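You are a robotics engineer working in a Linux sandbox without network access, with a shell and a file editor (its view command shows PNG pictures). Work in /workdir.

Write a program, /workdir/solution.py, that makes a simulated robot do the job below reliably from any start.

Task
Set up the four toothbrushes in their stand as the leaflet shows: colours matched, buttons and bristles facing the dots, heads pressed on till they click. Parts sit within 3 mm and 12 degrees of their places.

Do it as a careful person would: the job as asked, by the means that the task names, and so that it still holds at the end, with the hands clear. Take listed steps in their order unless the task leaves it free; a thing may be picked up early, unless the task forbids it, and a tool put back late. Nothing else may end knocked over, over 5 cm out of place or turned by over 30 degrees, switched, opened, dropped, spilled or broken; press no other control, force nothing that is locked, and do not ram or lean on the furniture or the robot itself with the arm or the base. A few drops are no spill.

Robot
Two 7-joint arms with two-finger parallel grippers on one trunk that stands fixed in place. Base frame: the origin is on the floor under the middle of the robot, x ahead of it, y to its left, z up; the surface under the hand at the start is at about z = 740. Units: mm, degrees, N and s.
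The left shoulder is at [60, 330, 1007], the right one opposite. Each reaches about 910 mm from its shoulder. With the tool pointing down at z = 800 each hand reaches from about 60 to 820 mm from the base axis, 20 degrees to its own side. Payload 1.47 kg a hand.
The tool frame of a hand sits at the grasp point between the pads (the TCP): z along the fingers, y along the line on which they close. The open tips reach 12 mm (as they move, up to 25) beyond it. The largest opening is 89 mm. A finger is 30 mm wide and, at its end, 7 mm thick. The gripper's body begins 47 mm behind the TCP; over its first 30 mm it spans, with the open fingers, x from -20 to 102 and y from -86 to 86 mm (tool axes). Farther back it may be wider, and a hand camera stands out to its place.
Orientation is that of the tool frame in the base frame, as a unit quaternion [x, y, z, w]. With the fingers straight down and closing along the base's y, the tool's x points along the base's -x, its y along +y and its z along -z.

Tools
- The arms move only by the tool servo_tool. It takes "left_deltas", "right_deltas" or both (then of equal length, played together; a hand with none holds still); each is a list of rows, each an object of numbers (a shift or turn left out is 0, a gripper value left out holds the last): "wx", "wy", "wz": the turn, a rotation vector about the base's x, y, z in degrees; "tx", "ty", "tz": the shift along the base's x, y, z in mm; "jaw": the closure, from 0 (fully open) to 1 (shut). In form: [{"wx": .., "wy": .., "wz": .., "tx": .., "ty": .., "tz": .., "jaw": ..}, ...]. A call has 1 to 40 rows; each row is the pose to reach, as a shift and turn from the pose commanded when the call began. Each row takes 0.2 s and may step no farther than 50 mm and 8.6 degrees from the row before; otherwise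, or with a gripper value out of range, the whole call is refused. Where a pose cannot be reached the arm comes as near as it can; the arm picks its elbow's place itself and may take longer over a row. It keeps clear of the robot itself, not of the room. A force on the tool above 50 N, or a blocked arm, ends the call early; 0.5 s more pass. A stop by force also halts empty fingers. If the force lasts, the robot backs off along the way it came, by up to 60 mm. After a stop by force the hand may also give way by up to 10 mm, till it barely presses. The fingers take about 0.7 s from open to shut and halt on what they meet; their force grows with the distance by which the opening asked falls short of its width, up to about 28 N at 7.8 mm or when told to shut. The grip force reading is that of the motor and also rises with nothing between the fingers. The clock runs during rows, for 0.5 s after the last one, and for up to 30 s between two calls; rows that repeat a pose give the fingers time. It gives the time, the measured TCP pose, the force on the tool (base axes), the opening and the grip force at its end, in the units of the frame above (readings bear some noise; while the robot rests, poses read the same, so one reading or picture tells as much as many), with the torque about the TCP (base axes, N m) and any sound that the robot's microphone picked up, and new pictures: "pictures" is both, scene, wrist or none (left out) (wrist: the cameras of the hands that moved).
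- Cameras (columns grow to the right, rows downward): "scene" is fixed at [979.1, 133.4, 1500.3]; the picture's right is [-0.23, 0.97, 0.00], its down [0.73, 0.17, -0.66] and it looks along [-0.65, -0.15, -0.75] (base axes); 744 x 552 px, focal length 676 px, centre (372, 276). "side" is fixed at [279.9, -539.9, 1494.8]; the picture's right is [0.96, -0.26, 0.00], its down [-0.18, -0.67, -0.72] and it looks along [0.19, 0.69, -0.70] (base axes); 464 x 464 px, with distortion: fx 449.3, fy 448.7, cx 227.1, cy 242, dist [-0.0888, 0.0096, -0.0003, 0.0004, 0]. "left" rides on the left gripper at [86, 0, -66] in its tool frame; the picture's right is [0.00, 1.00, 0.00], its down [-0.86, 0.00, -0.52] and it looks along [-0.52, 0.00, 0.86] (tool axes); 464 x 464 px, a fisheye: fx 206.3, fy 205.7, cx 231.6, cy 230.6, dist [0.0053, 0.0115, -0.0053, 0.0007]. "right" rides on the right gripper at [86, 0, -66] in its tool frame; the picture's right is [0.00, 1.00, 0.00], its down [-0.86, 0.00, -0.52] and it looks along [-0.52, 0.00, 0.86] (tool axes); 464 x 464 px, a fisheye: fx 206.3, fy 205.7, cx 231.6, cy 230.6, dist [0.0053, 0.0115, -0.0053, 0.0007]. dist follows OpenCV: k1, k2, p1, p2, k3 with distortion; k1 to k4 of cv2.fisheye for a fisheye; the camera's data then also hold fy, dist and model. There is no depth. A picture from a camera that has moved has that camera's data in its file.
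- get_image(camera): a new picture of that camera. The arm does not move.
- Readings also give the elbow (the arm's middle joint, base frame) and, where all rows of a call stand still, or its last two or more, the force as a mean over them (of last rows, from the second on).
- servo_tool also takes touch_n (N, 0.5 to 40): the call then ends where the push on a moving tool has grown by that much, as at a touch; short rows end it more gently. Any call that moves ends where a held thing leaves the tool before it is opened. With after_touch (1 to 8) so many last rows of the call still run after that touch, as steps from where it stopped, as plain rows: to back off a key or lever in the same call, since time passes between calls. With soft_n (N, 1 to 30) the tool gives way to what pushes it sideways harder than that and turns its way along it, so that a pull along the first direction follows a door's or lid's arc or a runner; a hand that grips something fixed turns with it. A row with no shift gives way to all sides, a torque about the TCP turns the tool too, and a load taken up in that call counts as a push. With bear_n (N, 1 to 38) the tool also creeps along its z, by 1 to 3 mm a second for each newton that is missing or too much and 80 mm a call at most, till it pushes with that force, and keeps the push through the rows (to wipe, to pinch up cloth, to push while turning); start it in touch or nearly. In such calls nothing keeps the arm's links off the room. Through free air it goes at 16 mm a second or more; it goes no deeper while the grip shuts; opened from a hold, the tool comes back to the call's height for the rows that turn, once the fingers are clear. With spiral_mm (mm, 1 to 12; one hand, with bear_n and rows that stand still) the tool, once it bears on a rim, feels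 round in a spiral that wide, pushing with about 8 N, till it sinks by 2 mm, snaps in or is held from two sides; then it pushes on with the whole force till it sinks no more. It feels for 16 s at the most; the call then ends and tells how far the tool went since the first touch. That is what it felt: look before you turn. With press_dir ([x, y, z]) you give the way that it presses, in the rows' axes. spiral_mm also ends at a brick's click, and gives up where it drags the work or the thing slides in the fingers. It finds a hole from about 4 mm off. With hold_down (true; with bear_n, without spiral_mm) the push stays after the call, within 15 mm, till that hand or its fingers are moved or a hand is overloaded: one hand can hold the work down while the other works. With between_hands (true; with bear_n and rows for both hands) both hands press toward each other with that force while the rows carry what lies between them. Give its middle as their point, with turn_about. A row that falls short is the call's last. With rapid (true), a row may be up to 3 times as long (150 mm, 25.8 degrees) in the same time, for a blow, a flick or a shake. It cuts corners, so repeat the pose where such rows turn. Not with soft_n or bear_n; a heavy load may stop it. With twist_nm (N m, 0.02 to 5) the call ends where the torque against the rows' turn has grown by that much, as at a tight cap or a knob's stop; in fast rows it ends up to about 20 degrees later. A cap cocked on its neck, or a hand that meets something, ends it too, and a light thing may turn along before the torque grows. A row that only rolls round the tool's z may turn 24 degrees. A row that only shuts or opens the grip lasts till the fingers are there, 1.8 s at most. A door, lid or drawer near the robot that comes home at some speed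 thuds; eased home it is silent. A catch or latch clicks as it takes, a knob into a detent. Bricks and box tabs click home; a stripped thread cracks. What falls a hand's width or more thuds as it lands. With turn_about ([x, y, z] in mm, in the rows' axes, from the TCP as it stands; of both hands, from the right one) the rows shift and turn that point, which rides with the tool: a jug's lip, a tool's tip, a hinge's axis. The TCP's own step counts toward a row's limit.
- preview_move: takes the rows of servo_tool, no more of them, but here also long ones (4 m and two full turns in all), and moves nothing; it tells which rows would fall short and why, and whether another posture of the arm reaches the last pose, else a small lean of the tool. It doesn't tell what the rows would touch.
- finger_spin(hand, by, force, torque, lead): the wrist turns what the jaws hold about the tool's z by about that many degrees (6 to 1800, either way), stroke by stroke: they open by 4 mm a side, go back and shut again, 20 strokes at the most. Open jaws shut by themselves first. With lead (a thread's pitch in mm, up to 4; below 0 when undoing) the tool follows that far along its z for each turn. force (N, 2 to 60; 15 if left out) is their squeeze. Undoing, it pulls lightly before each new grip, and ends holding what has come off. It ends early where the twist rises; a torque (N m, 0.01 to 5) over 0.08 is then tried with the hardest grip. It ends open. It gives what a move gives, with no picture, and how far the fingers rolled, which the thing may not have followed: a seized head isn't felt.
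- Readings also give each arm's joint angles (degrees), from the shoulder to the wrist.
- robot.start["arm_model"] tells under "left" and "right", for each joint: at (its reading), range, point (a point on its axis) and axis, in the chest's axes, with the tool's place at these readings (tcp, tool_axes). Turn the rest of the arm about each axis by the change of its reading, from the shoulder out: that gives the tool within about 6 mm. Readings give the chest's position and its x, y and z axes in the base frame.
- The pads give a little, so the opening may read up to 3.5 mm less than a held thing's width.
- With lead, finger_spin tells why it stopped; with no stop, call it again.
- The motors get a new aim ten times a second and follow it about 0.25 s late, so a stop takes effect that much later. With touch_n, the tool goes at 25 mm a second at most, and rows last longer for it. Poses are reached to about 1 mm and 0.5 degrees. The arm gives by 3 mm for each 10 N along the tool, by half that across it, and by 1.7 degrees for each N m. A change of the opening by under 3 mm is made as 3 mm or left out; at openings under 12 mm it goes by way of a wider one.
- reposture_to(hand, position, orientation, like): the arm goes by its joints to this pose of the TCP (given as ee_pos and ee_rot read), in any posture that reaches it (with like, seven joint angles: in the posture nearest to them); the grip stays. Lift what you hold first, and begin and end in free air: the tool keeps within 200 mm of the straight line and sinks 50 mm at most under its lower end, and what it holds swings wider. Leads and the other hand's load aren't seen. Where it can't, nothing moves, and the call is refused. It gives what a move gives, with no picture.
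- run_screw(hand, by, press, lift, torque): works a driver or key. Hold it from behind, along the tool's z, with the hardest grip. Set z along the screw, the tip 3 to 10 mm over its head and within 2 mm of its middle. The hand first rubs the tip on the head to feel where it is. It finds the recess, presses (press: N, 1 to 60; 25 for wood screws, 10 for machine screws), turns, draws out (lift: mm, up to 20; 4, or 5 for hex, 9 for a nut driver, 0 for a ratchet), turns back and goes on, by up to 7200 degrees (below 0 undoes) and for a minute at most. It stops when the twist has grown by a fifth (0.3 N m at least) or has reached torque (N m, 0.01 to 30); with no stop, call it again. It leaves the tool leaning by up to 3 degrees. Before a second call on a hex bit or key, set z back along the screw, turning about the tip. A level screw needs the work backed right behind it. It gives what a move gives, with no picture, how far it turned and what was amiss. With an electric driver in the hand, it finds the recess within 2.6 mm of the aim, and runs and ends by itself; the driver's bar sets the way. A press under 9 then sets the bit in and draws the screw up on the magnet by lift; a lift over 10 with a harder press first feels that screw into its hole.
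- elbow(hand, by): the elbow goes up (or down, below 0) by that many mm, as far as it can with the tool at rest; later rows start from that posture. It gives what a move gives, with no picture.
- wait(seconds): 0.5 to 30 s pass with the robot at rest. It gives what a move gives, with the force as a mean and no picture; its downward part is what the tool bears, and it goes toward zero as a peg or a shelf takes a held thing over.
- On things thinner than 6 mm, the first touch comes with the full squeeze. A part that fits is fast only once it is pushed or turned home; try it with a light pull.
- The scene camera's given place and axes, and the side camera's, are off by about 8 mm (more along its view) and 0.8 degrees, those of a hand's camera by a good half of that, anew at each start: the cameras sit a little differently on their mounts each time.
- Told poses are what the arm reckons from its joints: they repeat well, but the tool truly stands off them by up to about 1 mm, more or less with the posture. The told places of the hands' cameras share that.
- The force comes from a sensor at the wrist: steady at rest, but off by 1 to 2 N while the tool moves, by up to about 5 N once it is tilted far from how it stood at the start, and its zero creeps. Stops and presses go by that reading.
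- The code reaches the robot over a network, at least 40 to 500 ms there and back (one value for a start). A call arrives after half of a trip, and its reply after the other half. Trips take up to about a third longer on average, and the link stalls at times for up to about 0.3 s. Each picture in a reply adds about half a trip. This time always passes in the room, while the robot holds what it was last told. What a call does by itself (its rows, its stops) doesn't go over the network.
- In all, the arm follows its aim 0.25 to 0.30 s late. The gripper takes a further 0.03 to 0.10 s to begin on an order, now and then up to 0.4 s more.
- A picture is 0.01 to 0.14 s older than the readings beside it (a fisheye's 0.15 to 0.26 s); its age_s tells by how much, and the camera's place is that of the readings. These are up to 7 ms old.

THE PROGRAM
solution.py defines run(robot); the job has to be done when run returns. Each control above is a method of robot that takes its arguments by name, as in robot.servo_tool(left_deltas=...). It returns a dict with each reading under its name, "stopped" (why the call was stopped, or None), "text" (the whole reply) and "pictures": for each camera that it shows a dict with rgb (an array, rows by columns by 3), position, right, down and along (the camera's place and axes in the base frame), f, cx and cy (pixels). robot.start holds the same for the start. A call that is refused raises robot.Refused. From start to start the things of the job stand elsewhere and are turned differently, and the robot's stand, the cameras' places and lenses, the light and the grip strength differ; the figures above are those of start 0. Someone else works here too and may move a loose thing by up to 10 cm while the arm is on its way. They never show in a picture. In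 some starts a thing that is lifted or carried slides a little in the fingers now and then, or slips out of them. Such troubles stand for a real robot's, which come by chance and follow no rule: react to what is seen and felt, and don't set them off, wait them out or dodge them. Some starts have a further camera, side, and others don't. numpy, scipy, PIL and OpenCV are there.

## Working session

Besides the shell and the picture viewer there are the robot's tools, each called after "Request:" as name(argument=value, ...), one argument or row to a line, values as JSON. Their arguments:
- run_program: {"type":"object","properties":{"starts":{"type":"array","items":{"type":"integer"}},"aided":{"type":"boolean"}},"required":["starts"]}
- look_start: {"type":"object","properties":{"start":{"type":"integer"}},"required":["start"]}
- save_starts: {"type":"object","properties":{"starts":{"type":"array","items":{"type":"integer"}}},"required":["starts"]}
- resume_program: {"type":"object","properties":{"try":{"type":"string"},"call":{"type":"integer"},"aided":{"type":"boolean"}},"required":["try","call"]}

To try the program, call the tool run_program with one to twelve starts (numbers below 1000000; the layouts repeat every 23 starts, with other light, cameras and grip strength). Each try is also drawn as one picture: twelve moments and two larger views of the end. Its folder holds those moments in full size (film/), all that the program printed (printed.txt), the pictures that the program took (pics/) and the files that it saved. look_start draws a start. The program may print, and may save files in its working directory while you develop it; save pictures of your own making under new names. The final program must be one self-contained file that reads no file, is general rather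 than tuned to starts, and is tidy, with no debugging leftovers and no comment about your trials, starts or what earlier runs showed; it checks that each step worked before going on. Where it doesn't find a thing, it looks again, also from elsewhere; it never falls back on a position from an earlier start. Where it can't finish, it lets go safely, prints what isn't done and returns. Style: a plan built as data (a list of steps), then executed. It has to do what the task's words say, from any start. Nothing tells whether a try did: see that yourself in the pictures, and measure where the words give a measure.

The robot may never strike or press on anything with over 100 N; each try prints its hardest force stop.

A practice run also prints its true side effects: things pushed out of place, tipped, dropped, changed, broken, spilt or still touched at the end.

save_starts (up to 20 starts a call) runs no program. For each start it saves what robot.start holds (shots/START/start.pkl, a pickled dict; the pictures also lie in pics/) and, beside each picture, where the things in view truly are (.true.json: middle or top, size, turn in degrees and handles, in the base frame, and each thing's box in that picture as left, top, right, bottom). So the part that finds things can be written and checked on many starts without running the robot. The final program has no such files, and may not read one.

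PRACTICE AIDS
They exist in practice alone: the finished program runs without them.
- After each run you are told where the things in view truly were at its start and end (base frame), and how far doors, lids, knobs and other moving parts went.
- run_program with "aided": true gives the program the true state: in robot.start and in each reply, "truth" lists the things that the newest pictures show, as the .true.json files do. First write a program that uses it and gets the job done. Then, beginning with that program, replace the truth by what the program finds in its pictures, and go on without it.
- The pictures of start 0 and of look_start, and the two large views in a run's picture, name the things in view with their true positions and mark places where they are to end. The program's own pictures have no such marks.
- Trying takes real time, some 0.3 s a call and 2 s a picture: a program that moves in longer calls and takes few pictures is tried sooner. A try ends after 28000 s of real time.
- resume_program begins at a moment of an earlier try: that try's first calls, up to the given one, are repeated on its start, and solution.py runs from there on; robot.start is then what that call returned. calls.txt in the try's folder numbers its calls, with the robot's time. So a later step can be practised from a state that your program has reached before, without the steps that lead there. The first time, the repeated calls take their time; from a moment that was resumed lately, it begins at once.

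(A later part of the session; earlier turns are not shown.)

```bash
cd /workdir; sed -n 1,250p src/i_job.py
```

```text
# --------------------------------------------------------------------------------------- the job

Step = namedtuple('Step', 'action kind slot')
ATTEMPTS = (7, 12, 16)                      # allowed for a step by the end of each round
TAPS, CLICK_FORCE, ASKEW = 14, 45, 6
OVERVIEWS = [(600, 0), (650, -100), (560, 120), (700, 0)]
# how far toward the arm's own side of the stand to look, the wrist's roll, where the tool frame
# has that point, and the gap of the fingers
SURVEY = [(0, 30, (-190, 0, 190), 89), (0, 60, (-20, -50, 165), 89), (0, 170, (50, -30, 160), 15),
          (0, 100, (20, 40, 170), 45), (170, 25, (-130, 0, 170), 89)]
SEARCH = [(40, (-60, 0, 200)), (40, (-40, 110, 200)), (130, (0, -60, 200))]


def make_plan(scene):
    """Handles, rings, heads; each from the far end of the row, so the hands work toward the robot."""
    slots = np.argsort(-apply(scene.stand, HOLES)[:, 0]).tolist()
    stages = [(Handle, ['put']), (Ring, ['put']), (Head, ['put', 'face', 'click'])]
    return [Step(action, kind, slot) for kind, actions in stages for slot in slots for action in actions]


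class Job:
    def __init__(self, robot):
        self.robot, self.arms = robot, [Arm(robot, side) for side in ('left', 'right')]
        self.arm, self.scene = self.arms[0], None
        self.grasp = self.origin = None     # how the part in the hand was taken, and from where

    # ---- looking round

    def room(self, wary=False):
        """The known things; to be wary of unknown ones, with a floor at the height of a handle."""
        room = self.scene.room() if self.scene else Room(np.zeros((0, 4)), BOARD, 800)
        if wary or not self.scene:
            room.floor += SHAFT_TOP
        return room

    def use(self, arm):
        """Work with one arm; the other waits at its side."""
        for other in self.arms:
            if (other is not arm or other.twisted) and differ(other.aim, other.home, 5, 5):
                other.travel(other.home, self.room(wary=True))
            if other.twisted:
                other.untwist()
        self.arm = arm or self.arm
        return arm

    def look_at(self, point, roll, offset, gap=None):
        arm, room = self.arm, self.room(wary=True)
        return arm.travel(arm.vantage(np.array(point, float), roll, offset, room), room, gap, look=True)

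    def look_from(self, point, lookout):
        """A view of a point from about that far off it, by the hand that gets it best."""
        room = self.room()
        options = {arm: arm.viewpoint(point, lookout, room) for arm in self.arms}
        arm = min(options, key=lambda arm: options[arm][1] + .7 * (arm is not self.arm))
        if np.isinf(options[arm][1]):
            raise OutOfSight('neither camera gets there')
        return self.use(arm).travel(options[arm][0], room, LOOKING_GAP, look=True)

    def first_sight(self):
        """The stand's rough pose and its colours."""
        height = BOARD + STAND_SIZE[2]
        for arm, place in itertools.product(self.arms, OVERVIEWS):
            self.use(arm)
            found = search_stand([self.look_at((*place, height), 40, (0, 0, 270), FULL_GAP)], ZONE, height)
            if found:
                return found
        raise Mishap('the stand is not to be seen')

    def survey(self):
        """Find the stand, calibrate both cameras on it and find the parts."""
        stand, colours = self.first_sight()
        views = []
        for arm in self.arms:
            self.use(arm)
            for _ in range(3):
                own = [self.look_at(stand[:3, 3] + Y * aside * arm.sign, *vantage) for aside, *vantage in SURVEY]
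                fitted = calibrate(arm.eye, own, stand, colours, ZONE)
                found = fitted is not None and search_stand(own, ZONE, fitted[2, 3])
                if found:
                    break
                stand, colours = search_stand(own[-2:], ZONE, stand[2, 3]) or (stand, colours)
            else:
                raise Mishap(f'the {arm.side} camera cannot be calibrated')
            stand, colours = found
            views += own
        self.scene = Scene(stand, colours)
        self.scene.measure_stand(own[1:4])
        self.scene.find_supplied(views)

    def look_at_front(self, part, ahead=115, above=95):
        return self.look_from(apply(part.pose, part.front), ahead * part.pose[:3, 0] + above * Z)

    def read_front(self, part):
        """Look at an upright part from its front, to know how it is turned. Tells whether that shows."""
        return any(self.scene.measure_front(part, self.look_at_front(part)) for _ in range(3))

    def confirm(self, part):
        """Look whether a part is in its slot; if not, it counts as lost."""
        scene, side = self.scene, 130 * self.scene.stand[:3, 0] + 65 * Z
        if isinstance(part, Head):
            there = self.read_front(part)
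        elif isinstance(part, Ring):
            there = scene.ring_shows(part, self.look_from(apply(part.pose, part.key), side))
        else:
            there = scene.measure_handle(part.slot, [self.look_from(apply(part.pose, BUTTON), side)])
        if not there:
            part.lose()
        return there

    def search(self, part, slot):
        """Look for a part where it was last, then all over the board, with either hand."""
        scene, last_seen = self.scene, part.last_seen
        seat = pose(Z * np.mean(part.stops)) @ scene.seat(part, slot)
        if norm(last_seen[:2] - seat[:2, 3]) < 15:
            part.pose, part.slot, part.done = seat, slot, {'put'}
            if self.confirm(part):
                return
        part.strayed = True
        zone, middle = ((ZONE[0][0], scene.far + 40), ZONE[1]), scene.supplied.mean(0)
        for point in [last_seen] + [middle + shift for shift in (0 * X, -170 * Y, 170 * Y, -150 * X)]:
            part.lose()
            point = np.r_[point[:2], scene.board]
            self.use(min(self.arms, key=lambda arm: norm(point - arm.shoulder) - 90 * (arm is self.arm)))
            views = [self.look_at(point, *vantage, FULL_GAP) for vantage in SEARCH]
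            if scene.find_stray(part, views, zone) and self.examine(part, views):
                break
        else:
            part.lose()
        part.sought = True

    def examine(self, part, views):
        """Find a part again from close by, from both its sides."""
        middle = apply(part.pose, Z * part.middle)
        across = Y if stands(part.pose) else unit(np.cross(Z, part.pose[:3, 2]))
        for side in (across, -across):
            with contextlib.suppress(OutOfSight):
                views.append(self.look_from(middle, 65 * side + 115 * Z))
        return self.scene.find_stray(part, views, middle[:2, None] + (-60, 60))

    def find_stand(self):
        """Find the stand again, with whatever is in the hand."""
        views = []
        for vantage in SEARCH:
            views.append(self.look_at(self.scene.stand[:3, 3], *vantage))
            if self.scene.find_stand(views):
                return
        raise Mishap('the stand is not to be seen')

    def doubt_slot(self, slot):
        """After a surprise at a slot, find the stand again and forget what no longer shows there."""
        if self.arm.load:
            self.put_aside()
        self.find_stand()
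        any(self.confirm(part) for part in reversed(self.scene.in_slot(slot)))

    # ---- taking a part

    def ways_to_take(self, part):
        """Each arm's stances at a part; for one in the hand, only the present grasp."""
        if part is self.arm.load:
            cost = np.full((len(SPINS), len(holds(type(part))[1])), np.inf)
            cost[self.grasp.spin, self.grasp.hold] = 0
            return {self.arm: cost}
        room = self.scene.room_round(part)
        return {arm: stances(part, part.pose, arm, room, part.gap) + (arm is not self.arm) for arm in self.arms}

    def choose(self, part, slot=None):
        """The grasp that brings a part to its slot, or else to a place from where it can get there."""
        scene, taking = self.scene, self.ways_to_take(part)
        direct = NO_GRASP
        if slot is not None:
            seat, room = scene.seat(part, slot), scene.room(part, *scene.in_slot(slot))
            direct = best_grasp(part, seat, taking, {arm: stances(part, seat, arm, room, part.release) for arm in taking})
            if direct.cost < 120 and (part.pose is None or lean_of(part.pose) < 5 or isinstance(part, Head)):
                return direct
        relay = relay_grasp(part, taking, scene.room(part), scene.rests(part), scene.beds(part))
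        return relay if np.isfinite(relay.cost) else direct

    def pick_part(self, step):
        """The loose part for a step, if one is needed; of the heads, one that is easy to bring or in the way."""
        loose = [part for part in self.scene.parts if isinstance(part, step.kind) and part.slot is None
                 and (step.kind is Head or part.colour == self.scene.colours[step.slot])]
        for part in loose:
            if not part.sure and not (part.sought and any(other.sure for other in loose)):
                self.search(part, step.slot)
            if part.slot is not None:
                return None
        seen = [part for part in loose if part.sure]
        if not seen:
            raise Mishap(f'the {loose[0]} is not to be seen')
        strays = [part.last_seen for part in self.scene.parts if part.strayed and part.slot is None and part not in loose]

        def cost(part):
            aside = min((norm(part.pose[:3, 3] - stray) for stray in strays), default=0)
            return self.choose(part, step.slot).cost + 100 * len(part.failed) + aside / 4
        return min(seen, key=cost) if seen[1:] else seen[0]

    def close_on(self, part, grasp):
        """Come down on a part, measuring it on the way, and shut the fingers on it."""
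        def check(condition, trouble):
            if not condition:
                part.failed.append(part.pose @ grasp.tool)
                part.doubt()
                raise Mishap(f'the {part} {trouble}')

        scene, arm = self.scene, self.use(grasp.arm)
        views = [arm.travel(pose(Z * part.rise) @ part.pose @ grasp.tool, self.room(), part.gap, look=True)]
        check(scene.measure(part, views, rough=part.slot is None), 'is not where it was')
        goal = part.pose @ grasp.tool
        arm.move(pose(Z * (part.rise - 8)) @ goal)
        if arm.move(goal, stride=5, touch=6, rest=2, look=True):
            check((arm.tool - goal)[2, 3] < 3, 'cannot be got at')
            arm.move(pose(Z * .7) @ arm.tool, rest=2, look=True)
            grasp = grasp._replace(tool=inv(part.pose) @ pose(Z * (arm.tool - goal)[2, 3]) @ goal)
        check(scene.measure(part, views + [arm.view()]), 'is not between the fingers')
        miss = apply(inv(arm.tool), apply(part.pose, grasp.tool[:3, 3])) * (.5, 1, .5)
        if norm(miss) > .6:
            arm.shift(arm.tool[:3, :3] @ miss)
        arm.follow([arm.aim], gap=0, rest=2)
        check(.72 * part.width < arm.gap < 1.15 * part.width, 'has not been caught')
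        grip = inv(arm.tool) @ part.pose
        grip[1, 3] -= apply(grip, Z * apply(grasp.tool, Z * TIP)[2])[1]
        arm.load, arm.grip, arm.held_gap = part, grip, arm.gap
        self.grasp, self.origin = grasp._replace(tool=inv(grip)), part.pose
        scene.pegs[scene.peg_under(part), :2] = part.pose[:2, 3]
        part.lose()

    def take(self, part, slot):
        if part.keyed and stands(part.pose) and not self.read_front(part):
            part.doubt()
            raise Mishap(f'the front of the {part} does not show')
        grasp = self.choose(part, slot)
        if np.isinf(grasp.cost):
            part.doubt()
            raise Mishap(f'no grasp brings the {part} to its place')
        self.close_on(part, grasp)
        self.arm.shift(Z * (part.lead + 10), stride=15)

    # ---- putting it in its place

    def measure_grip(self, view):
        """Find how the part lies in the hand now, starting from how it was taken."""
        arm, part = self.arm, self.arm.load
        pivot = turn(Z * SPINS[self.grasp.spin]) @ pose(Z * (part.edges[0] + 5))
        found = fit(part.pieces, part.feature, view.tool @ inv(self.grasp.tool), [view], part.play_in_hand,
                    stages=(1.5, .7, .4, 0, 0, 0), pivot=pivot)
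        arm.grip = inv(view.tool) @ found.pose
        view.held = [apply(found.pose, outline(part.pieces))]

    def line_up(self, part, slot):
```

```bash
cd /workdir; sed -n 251,470p src/i_job.py
```

```text
        """Bring the held part over its seat, measuring both on the way. Gives the seat's pose."""
        arm, scene = self.arm, self.scene
        spin = turn(Z * wrap(yaw_of(self.grasp.goal) - yaw_of(scene.stand)))
        views = []
        for height in (32, 10):
            over = pose(Z * (part.lead + height)) @ scene.seat(part, slot) @ spin @ inv(arm.grip)
            if views:
                arm.move(over, stride=12, rest=2, look=True)
            else:
                arm.travel(over, self.room(), look=True)
            views.append(arm.view())
            self.measure_grip(views[-1])
            if not (scene.measure_stand(views) if isinstance(part, Handle) else scene.measure_handle(slot, views)):
                before = scene.stand
                arm.shift(Z * 20)
                self.find_stand()
                if not differ(scene.stand, before, 4, 2):
                    self.doubt_slot(slot)
                raise Mishap(f'the seat of the {part} is not where it was')
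        return scene.seat(part, slot) @ spin

    def feel_in(self, part, seat):
        """Lower the held part till it is past the rim; after a miss, try the likeliest place left.

        The camera judges worst along its sight, so the height of a miss tells which way the part is off.
        """
        arm = self.arm
        offsets = level_grid(((-4, 4.1), (-4, 4.1)), 0, .2)
        sight = unit((arm.tool @ arm.eye.mount - seat)[:3, 3] * (1, 1, 0))
        untried, misses = 1, []
        for _ in range(TAPS):
            ahead = np.clip(.7 * (max(misses) - part.rim + .4), -2.5, 2.5) if misses else 0
            chance = untried * (1 + ((offsets @ sight - ahead) / 1.1) ** 2 + (offsets @ np.cross(Z, sight) / .7) ** 2) ** -2.5
            best = offsets.reshape(-1, 3)[blur(chance, part.play / .4).argmax()]
            arm.home_in(pose(best) @ seat @ inv(arm.grip), (part.rim + 5, part.rim + 2.5, -3))
            landed = (arm.held - seat)[:3, 3]
            if landed[2] < part.rim - 3.5:
                if landed[2] > part.stops[0] + 2:
                    arm.press(part.push, landed[2] - (part.stops[0] or -3))
                if (arm.held - seat)[2, 3] < part.stops[0] + 4.5:
                    return True
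            untried = untried * (.03 + ramp(norm(offsets - landed * (1, 1, 0), axis=-1) / part.play, .7, 1.3))
            misses.append(landed[2])
            arm.shift(Z * (part.rim + 6 - (arm.held - seat)[2, 3]))
        return False

    def let_go(self):
        """Open the fingers a little and draw them off upward."""
        arm, part = self.arm, self.arm.load
        part.sure, arm.load = stands(arm.held), None
        part.pose = upright(arm.held[:3, 3], yaw_of(arm.held)) if part.sure else arm.held
        part.last_seen = apply(part.pose, Z * part.middle)
        arm.follow([arm.aim], gap=arm.held_gap + part.release - part.width, rest=1)
        arm.shift(Z * part.rise, stride=20, rest=2, look=True)
        return arm.view()

    def set_down(self, rest):
        """Lower the held part onto a place till it stands."""
        arm = self.arm
        if differ(arm.held, pose(Z * (arm.held - rest)[2, 3]) @ rest, 5, 10):
            arm.travel(pose(Z * 30) @ rest @ inv(arm.grip), self.room())
        with contextlib.suppress(Slip):
            arm.move(pose(Z * -45) @ rest @ inv(arm.grip), stride=3, touch=2)
        arm.grip = inv(arm.tool) @ rest
        self.let_go()

    def put_aside(self):
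        """Set the held part down on a free place on the board, or else where it was."""
        grasp = self.choose(self.arm.load)
        self.set_down(grasp.goal if np.isfinite(grasp.cost) else self.origin)

    def give(self, slot):
        arm, part, scene = self.arm, self.arm.load, self.scene
        if not self.grasp.final:
            return self.set_down(self.grasp.goal)
        grasp = self.choose(part, slot)
        if not grasp.final:
            return self.put_aside()
        self.grasp = grasp._replace(tool=self.grasp.tool)
        seat = self.line_up(part, slot)
        arm.clicked = False
        if not self.feel_in(part, seat):
            arm.shift(Z * (part.lead - part.rim + 10))
            self.put_aside()
            raise Mishap(f'the {part} does not go on')
        view = self.let_go()
        part.slot, part.done = slot, {'put', 'click'} if arm.clicked else {'put'}
        if not isinstance(part, Head) and not scene.measure_handle(slot, [view]):
            self.doubt_slot(slot)

    # ---- the steps

    def put(self, step):
        """Bring a loose part to its slot."""
        if not self.arm.load and (part := self.pick_part(step)):
            self.take(part, step.slot)
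        if self.arm.load:
            self.give(step.slot)

    def face(self, step):
        """See that a head's bristles face the dots; if not, twist it on its shaft.

        The handle turns along until its hole stops it, so the twist goes that much too far and back.
        """
        scene = self.scene
        head = scene.in_slot(step.slot, Head)[0]
        if not self.confirm(head):
            return self.doubt_slot(step.slot)
        first, close_up = head.pose, self.look_at_front(head, 58, 54)
        scene.measure(head, [close_up])
        askew = wrap(yaw_of(first + 2 * head.pose) - yaw_of(scene.stand))
        if abs(askew) < ASKEW + 1.5 * head.twists or 'click' in head.done:
            return head.done.add('face')
        spins = [-askew - HOLE_PLAY * np.sign(askew), -askew]
        room = scene.room(*scene.in_slot(step.slot))
        ends = [{arm: stances(head, head.pose @ turn(Z * spin), arm, room, head.gap) for arm in self.arms}
                for spin in (0, spins[0])]
        grasp = best_grasp(head, head.pose, *ends)
        if np.isinf(grasp.cost):
            raise Mishap(f'no grasp turns the {head}')
        self.close_on(head, grasp)
        start = self.arm.aim @ self.arm.grip
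        for spin in spins:
            self.arm.move(start @ turn(Z * spin) @ inv(self.arm.grip), rest=1)
        self.let_go()
        head.slot, head.done, head.twists = step.slot, {'put'}, head.twists + 1

    def click(self, step):
        """Press a head home with the tips of the shut fingers."""
        scene = self.scene
        head = scene.in_slot(step.slot, Head)[0]
        tip, options = Z * tip_reach(0), []
        for arm in self.arms:
            tools, cost = arm.aimed_at(apply(head.pose, Z * (HEAD_HEIGHT + 15)), [tip], 3 * head.pose[:3, 0], range(0, 25, 3))
            cost += 40 * (1 + tools[:, 2, 2]) + 1.5 * (arm is not self.arm)
            options.append((cost.min(), arm, tools[cost.argmin()]))
        _, arm, over = min(options, key=lambda option: option[0])
        there = scene.measure(head, [self.use(arm).travel(over, self.room(), head.opening, look=True)])
        arm.follow([arm.aim], gap=0, rest=1)
        arm.clicked = False
        if there and arm.home_in(pose(apply(head.pose, Z * HEAD_HEIGHT), over[:3, :3]) @ pose(-tip), (8, 4, -6)):
            arm.press(CLICK_FORCE, head.rim)
            head.pose[2, 3] = apply(arm.tool, tip)[2] - HEAD_HEIGHT
            if arm.clicked or (head.pose - scene.seat(head, step.slot))[2, 3] < 1.5:
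                head.done.add('click')
        arm.shift(Z * 20, stride=10)
        if 'click' not in head.done:
            head.done.discard('face')
            raise Mishap(f'the {head} has not clicked')

    def is_done(self, step):
        return any(step.action in part.done for part in self.scene.in_slot(step.slot, step.kind))

    def recover(self, mishap):
        """After a mishap, free the hand of a part that has slipped and lift it clear."""
        arm, part = self.arm, self.arm.load
        if part and isinstance(mishap, Slip):
            part.last_seen = arm.held[:3, 3]
            if arm.tighten():
                arm.grip = inv(arm.tool) @ pose(-Z * (part.lead + 10)) @ arm.held
                if norm(part.last_seen[:2] - self.origin[:2, 3]) < 5:
                    self.set_down(self.origin)
                else:
                    self.put_aside()
        if not arm.load and 2.5 < arm.gap < 30:
            arm.follow([arm.aim], gap=36)
        if self.room().clearance(arm.tool[None], arm.gap)[0][0] < 25 or arm.tool[2, 3] < BOARD + 100:
            arm.shift(Z * 60, stride=15)

    def attempt(self, action, *details):
        """Do something, and recover if it goes wrong."""
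        for _ in range(3):
            try:
                return action(*details)
            except (Mishap, self.robot.Refused) as mishap:
                print(mishap)
                action, details = self.recover, [mishap]

    def next_step(self, plan, attempts, allowed):
        """The first open step; a slot waits once one of its steps has used up its attempts."""
        waiting = set()
        for step in plan:
            if step.slot not in waiting and not self.is_done(step):
                if attempts[step] < allowed:
                    return step
                waiting.add(step.slot)

    def carry_out(self, plan):
        """Work through the plan, then come back to what had to wait."""
        attempts = dict.fromkeys(plan, 0)
        for allowed in ATTEMPTS:
            while step := self.next_step(plan, attempts, allowed):
                attempts[step] += 1
                self.attempt(getattr(self, step.action), step)
                if self.arm.load and self.next_step(plan, attempts, allowed) != step:
                    self.attempt(self.put_aside)
                    if self.arm.load:
                        return


def run(robot):
    job = Job(robot)
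    for _ in range(3):
        if not job.scene:
            job.attempt(job.survey)
    plan = make_plan(job.scene) if job.scene else []
    job.carry_out(plan)
    job.attempt(job.use, None)
    if not plan:
        print('not done: anything, as the stand was not found')
    for step in plan:
        if not job.is_done(step):
            print('not done:', step.action, step.kind.__name__.lower(), job.scene.colours[step.slot])
```

```bash
cd /workdir; cp -r src src_v33; cat dev/ed.py; cat dev/fallplan.py; cat dev/drop.py; cat dev/trace.py
```

```text
def _p(f): return '/workdir/'+(f if '/' in f else 'src/%s.py'%f)
def sub(f,a,b,n=1):
    f=_p(f); s=open(f).read(); assert s.count(a)>=1,(f,a); open(f,'w').write(s.replace(a,b,n))
def between(f,a,b,new):
    f=_p(f); s=open(f).read(); i=s.index(a); j=s.index(b,i) if b else len(s); open(f,'w').write(s[:i]+new+s[j:])
# offline: random falls, can the planner get the part back?  usage: kind n [seed]
exec(open('dev/h8.py').read().split("if __name__")[0])
K=dict(handle=Handle,ring=Ring,head=Head)[sys.argv[1]]; rng=np.random.default_rng(int(sys.argv[3]) if sys.argv[3:] else 0)
from collections import Counter
C=Counter(); ims=[]
for n in range(int(sys.argv[2])):
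    s=int(rng.integers(23)); job=world(s); sc=job.scene; steps=[st for st in make_plan(sc) if st.action=='put']
    k=[i for i,st in enumerate(steps) if st.kind is K][rng.integers(4)]
    for st in steps[:k+1]:
        p=[p for p in sc.parts if type(p) is st.kind and p.slot is None and (st.kind is Head or p.colour==sc.colours[st.slot])]; p=p[rng.integers(len(p))]
        if st is not steps[k]: p.pose=sc.seat(p,st.slot); p.slot=st.slot
    bt=[t for t in layout(s) if 'board' in t['name']] ; B=tpose(bt[0]) if bt else None
    a,b=p.pose[:3,3],sc.seat(p,st.slot)[:3,3]; p.pose=None; others=sc.room().balls; p.strayed=True
    while True:
        c=a+(b-a)*rng.uniform(0,1)+rng.normal(0,55 if K is Handle else 30,3); c[2]=752
        att=pose() if K is Ring else pose(Z*p.radius)@lying_on([Z*p.middle],[0],[rng.choice((0,180)) if K is Handle else rng.uniform(-100,100)])[0]
        F=upright(c,rng.uniform(0,360))@att; own=placed(F,p.balls)
        if B is not None:
            on=(abs(apply(inv(B),own[:,:3])[:,:2])<(140,250)).all(1)
            if not on.any():
                if c[0]<B[0,3] and abs(apply(inv(B),c)[1])<250: continue
                F[2,3]-=12
            elif on.mean()<.6: continue
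        if own[:,0].max()>sc.far+35: continue
        if (norm(own[:,None,:3]-others[:,:3],axis=-1)-own[:,None,3]-others[:,3]).min()>-1 and not (abs(apply(inv(sc.stand),own[:,:3])[:,:2])<(34,104)).all(1).any(): break
    p.pose=F; chain=[]; F0=F; t0=time.time()
    for _ in range(5):
        g=job.choose(p,st.slot)
        if np.isinf(g.cost) and 'later' not in chain:
            chain.append('later')
            for s2 in steps:
                if s2.slot!=st.slot and not sc.in_slot(s2.slot,s2.kind):
                    q=min([q for q in sc.parts if type(q) is s2.kind and q.slot is None and q is not p and (s2.kind is Head or q.colour==sc.colours[s2.slot])],key=lambda q:norm((q.pose-p.pose)[:2,3]))
                    q.pose=sc.seat(q,s2.slot); q.slot=s2.slot
            continue
        chain.append('none' if np.isinf(g.cost) else 'seat' if g.final else 'rest' if stands(g.goal) else 'bed')
        if chain[-1] in('none','seat'): break
        p.pose=g.goal
    C[' '.join(chain)]+=1
    if chain[-1]!='seat':
        I=np.full((220,320,3),255,np.uint8); P=lambda p:(int(160-p[1]/2),int(400-p[0]/2))
        for b in sc.room(p).balls: cv2.circle(I,P(b),int(b[3]/2),(200,0,0))
        for b in placed(F0,p.balls): cv2.circle(I,P(b),int(b[3]/2),(0,160,0))
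        for b in placed(p.pose,p.balls): cv2.circle(I,P(b),int(b[3]/2),(0,0,160))
        ims.append(label(I,f'{n} s{s} '+' '.join(chain)))
print(sys.argv[1],dict(C),time.time()-t0)
if ims: sheet(ims[:12],4,f'/workdir/v/{sys.argv[1]}.png')
import random as _random, inspect as _inspect
_DROP=dict(rng=None,done=set(),now=None)
def _mark(s,r,p,slot):
    if _DROP['rng'] is None: _DROP['rng']=_random.Random(int(abs(s.scene.stand[0,3])*1000))
    if id(p) not in _DROP['done']:
        _DROP['done'].add(id(p))
        if _DROP['rng'].random()<(.15 if isinstance(p,Head) else .3): _DROP['now']=p
_wrap(Job,'take',None,_mark)
_follow=Arm.follow
def follow(self,tools,gap=None,**k):
    tools=list(tools)
    if self.load and _DROP['now'] is self.load and _inspect.stack(0)[1].function=='travel' and len(tools)>5:
        _DROP['now']=None; n=_DROP['rng'].randint(1,min(17,len(tools)-4)); rows=self.rows(tools[:n+2])
        for r in rows[n:]: r['jaw']=float(1-(self.gap+14)/FULL_GAP)
        self.read(self.robot.servo_tool(**{self.side+'_deltas':rows})); self.aim=self.tool
        raise Slip(f'the {self.load} was DROPPED')
    return _follow(self,tools,gap,**k)
Arm.follow=follow
import pickle as _pk, time as _time, traceback as _tb
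_LOG=[]; _OUT=open('out.txt','w'); _S={}
def _say(*a): print(*a,file=_OUT,flush=True)
def _r(a,n=1): return '['+' '.join('%.*f'%(n,x) for x in np.ravel(a))+']'
def _truth(frame):
    T=_S.get('truth') or []
    if not T: return ''
    def mid(t): return np.array(t['centre'])
    best=min(T,key=lambda t:norm(mid(t)-apply(frame,Z*dict(handle=66,head=37).get(_S.get('word'),0))) if _S.get('word','') in t['name'] else 1e9)
    return ' true %s %s yaw%.0f tilt%s z%s'%(best['name'][:14],_r(best['centre'][:2],0),wrap(best['yaw']-90),best['tilt'],_r(best['foot_top_z'],0))
_read=Arm.read
def _read2(self,o):
    _read(self,o)
    if not hasattr(self,'aim'): return
    import inspect
    who=[f.function for f in inspect.stack(0)[2:7] if f.function not in('follow','move','shift','_w','carry_out','attempt','<listcomp>')][:2]
    if o.get('truth'): _S['truth']=o['truth']
    _LOG.append(('/'.join(who),o))
    _say('%d %s t%.0f %s %s F%s g%.1f/%.0f %s %s'%(len(_LOG),self.side[0],o['t'],'/'.join(who),_r(as_stance(self.tool)),_r(self.force),self.gap,o[self.side+'_gripper_force'],(o['stopped'] or '')[17:75],o.get('heard') or ''),
         'held '+_r(self.held[:3,3]) if self.load else '')
Arm.read=_read2
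_fit=fit; _FITS=[]
def fit(pieces,feature,guess,views,doubt,hiding=lambda view:(),stages=(2,2,1,.5,0,0,0,0),pivot=pose()):
    f=_fit(pieces,feature,guess,views,doubt,hiding,stages,pivot)
    import inspect
    who=[f.function for f in inspect.stack(0)[1:5] if f.function not in('fit_part','fit_body','<listcomp>')][0]; who='identify' if who=='round_tufts' else who
    if 'sightings' not in who:
        name=[k for k,v in globals().items() if v is pieces and k.isupper()]; name=name[0] if name else 'body'
        _S['word']='stand' if 'STAND' in name else 'handle' if 'HANDLE' in name else 'ring' if 'RING' in name else 'head'
        idx=[[i for i,(_,o) in enumerate(_LOG) if v.eye.side in o.get('pictures',{}) and o['pictures'][v.eye.side] is v.picture][0] for v in views]
        if name!='body' and (who!='identify' or len(_LOG)<18):
            _FITS.append(dict(who=who,name=name,guess=guess,views=idx,side=[v.eye.side for v in views],doubt=doubt,hiding=[[np.float32(b[cv2.convexHull(v.project(b).astype(np.float32),returnPoints=False).ravel()]) for b in hiding(v)] for v in views],stages=stages,pivot=pivot,fit=tuple(f),call=len(_LOG),colour=_S.get('colour')))
            d=inv(guess@pivot)@f.pose@pivot
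            _say('      %s %s %s yaw%.0f lean%.1f d%s%s m%.2f s%.2f'%(who,name,_r(f.pose[:3,3]),yaw_of(f.pose),lean_of(f.pose),_r(d[:3,3]),_r(rotvec(d)),f.match,f.sharp)+(_truth(f.pose) if who!='identify' else ''))
    return f
def _wrap(cls,name,before=None,after=None):
    old=getattr(cls,name)
    def _w(self,*a,**k):
        if before: before(self,*a,**k)
        r=old(self,*a,**k)
        if after: after(self,r,*a,**k)
        return r
    setattr(cls,name,_w)
def _col(self,part,*a,**k): _S['colour']=part.colour
for _n in('find','measure'): _wrap(Scene,_n,_col)
_wrap(Scene,'measure_front',None,lambda s,r,*a:_say('      front',r))
_wrap(Scene,'measure_handle',lambda s,slot,v:_S.update(colour=s.colours[slot]))
_wrap(Job,'measure_grip',lambda s,v:_S.update(colour=s.arm.load.colour))
_wrap(Job,'take',lambda s,p,slot:_say('== take',p,'slot',slot))
_TAPS=[]
def _fi(s,p,seat): _say('   seat',_r(seat[:3,3]),'cost %.1f'%s.grasp.cost,'tilt %.0f'%(180-lean_of(s.grasp.tool)),'spin',SPINS[s.grasp.spin]); _TAPS.append([type(p).__name__[:2],0,len(_LOG),seat,s.arm.grip,s.arm.side])
_wrap(Job,'feel_in',_fi)
def _hi(s,r,goal,h):
    if _TAPS and len(h)>1 and s.load: _TAPS[-1][1]+=1
_wrap(Arm,'home_in',None,_hi)
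_print=print
def print(*a,**k):
    if isinstance(a[0],Exception): _say('!! recover',*a); _print(len(_LOG),*a)
    else: _print(*a,**k)
for _n in('doubt_slot','put_aside','search','find_stand'): _wrap(Job,_n,(lambda n:lambda s,*a:(_say('!!',n,*a),_print(len(_LOG),n,*a[:1])))(_n))
_STRAYS=[]
def _idx(views): return [([i for i,(_,o) in enumerate(_LOG) if v.eye.side in o.get('pictures',{}) and o['pictures'][v.eye.side] is v.picture][0],v.eye.side) for v in views]
def _fs(s,p,views,zone): _STRAYS.append(dict(call=len(_LOG),part=s.parts.index(p),views=_idx(views),zone=zone,parts=[(q.pose,q.slot,q.strayed) for q in s.parts],scene={k:v for k,v in vars(s).items() if k!='parts'}))
def _fs2(s,r,p,views,zone):
    _STRAYS[-1]['found']=p.pose if r else None; _S['word']=type(p).__name__.lower()
    _say('   stray',p,len(views),(_r(apply(p.pose,Z*dict(handle=66,ring=4,head=37.5)[_S['word']]),0)+' lean %.0f'%lean_of(p.pose)+_truth(p.pose)) if r else 'none')
_wrap(Scene,'find_stray',_fs,_fs2)
def _co(s,p,g): _say('   grasp',g.arm.side,'cost %.0f'%g.cost,'tilt %.0f'%(180-lean_of(g.tool)),'at',_r(apply(g.tool,Z*TIP),0),'final' if g.final else 'to '+_r(g.goal[:3,3],0)+' lean %.0f'%lean_of(g.goal))
_wrap(Job,'close_on',_co)
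_wrap(Job,'face',lambda s,st:_say('== face',st.slot))
def _cw(arm,*a,_old=choose_way):
    r=_old(arm,*a)
    if r[0]>5: _say('!! tight way %.0f'%r[0])
    return r
choose_way=_cw
_init=Job.__init__
def _init2(self,robot): _init(self,robot); _S['job']=self
Job.__init__=_init2
_run=run
def run(robot):
    _pk.dump(robot.start,open('start.pkl','wb'))
    try: _run(robot)
    finally:
        job=_S['job']
        _pk.dump(_LOG,open('log.pkl','wb'))
        _pk.dump(dict(strays=_STRAYS,fits=_FITS,taps=_TAPS,eyes={a.side:(a.eye.mount,a.eye.gain) for a in job.arms}),open('fits.pkl','wb'))
        print('taps',' '.join('%s%d'%tuple(t[:2]) for t in _TAPS))
        print(_verdict())
def _verdict():
    T=_S.get('truth') or []; T={(t['name'],tuple(t['centre'])):t for t in T}.values()
    st=[t for t in T if 'stand' in t['name']]
    if not st: return ''
    return 'yaws '+' '.join('%s%d'%(t['name'][:1],wrap(t['yaw']-st[0]['yaw'])) for t in T if t['foot_top_z'][1]>890 and 'ring' not in t['name'] and 'leaf' not in t['name'])
```

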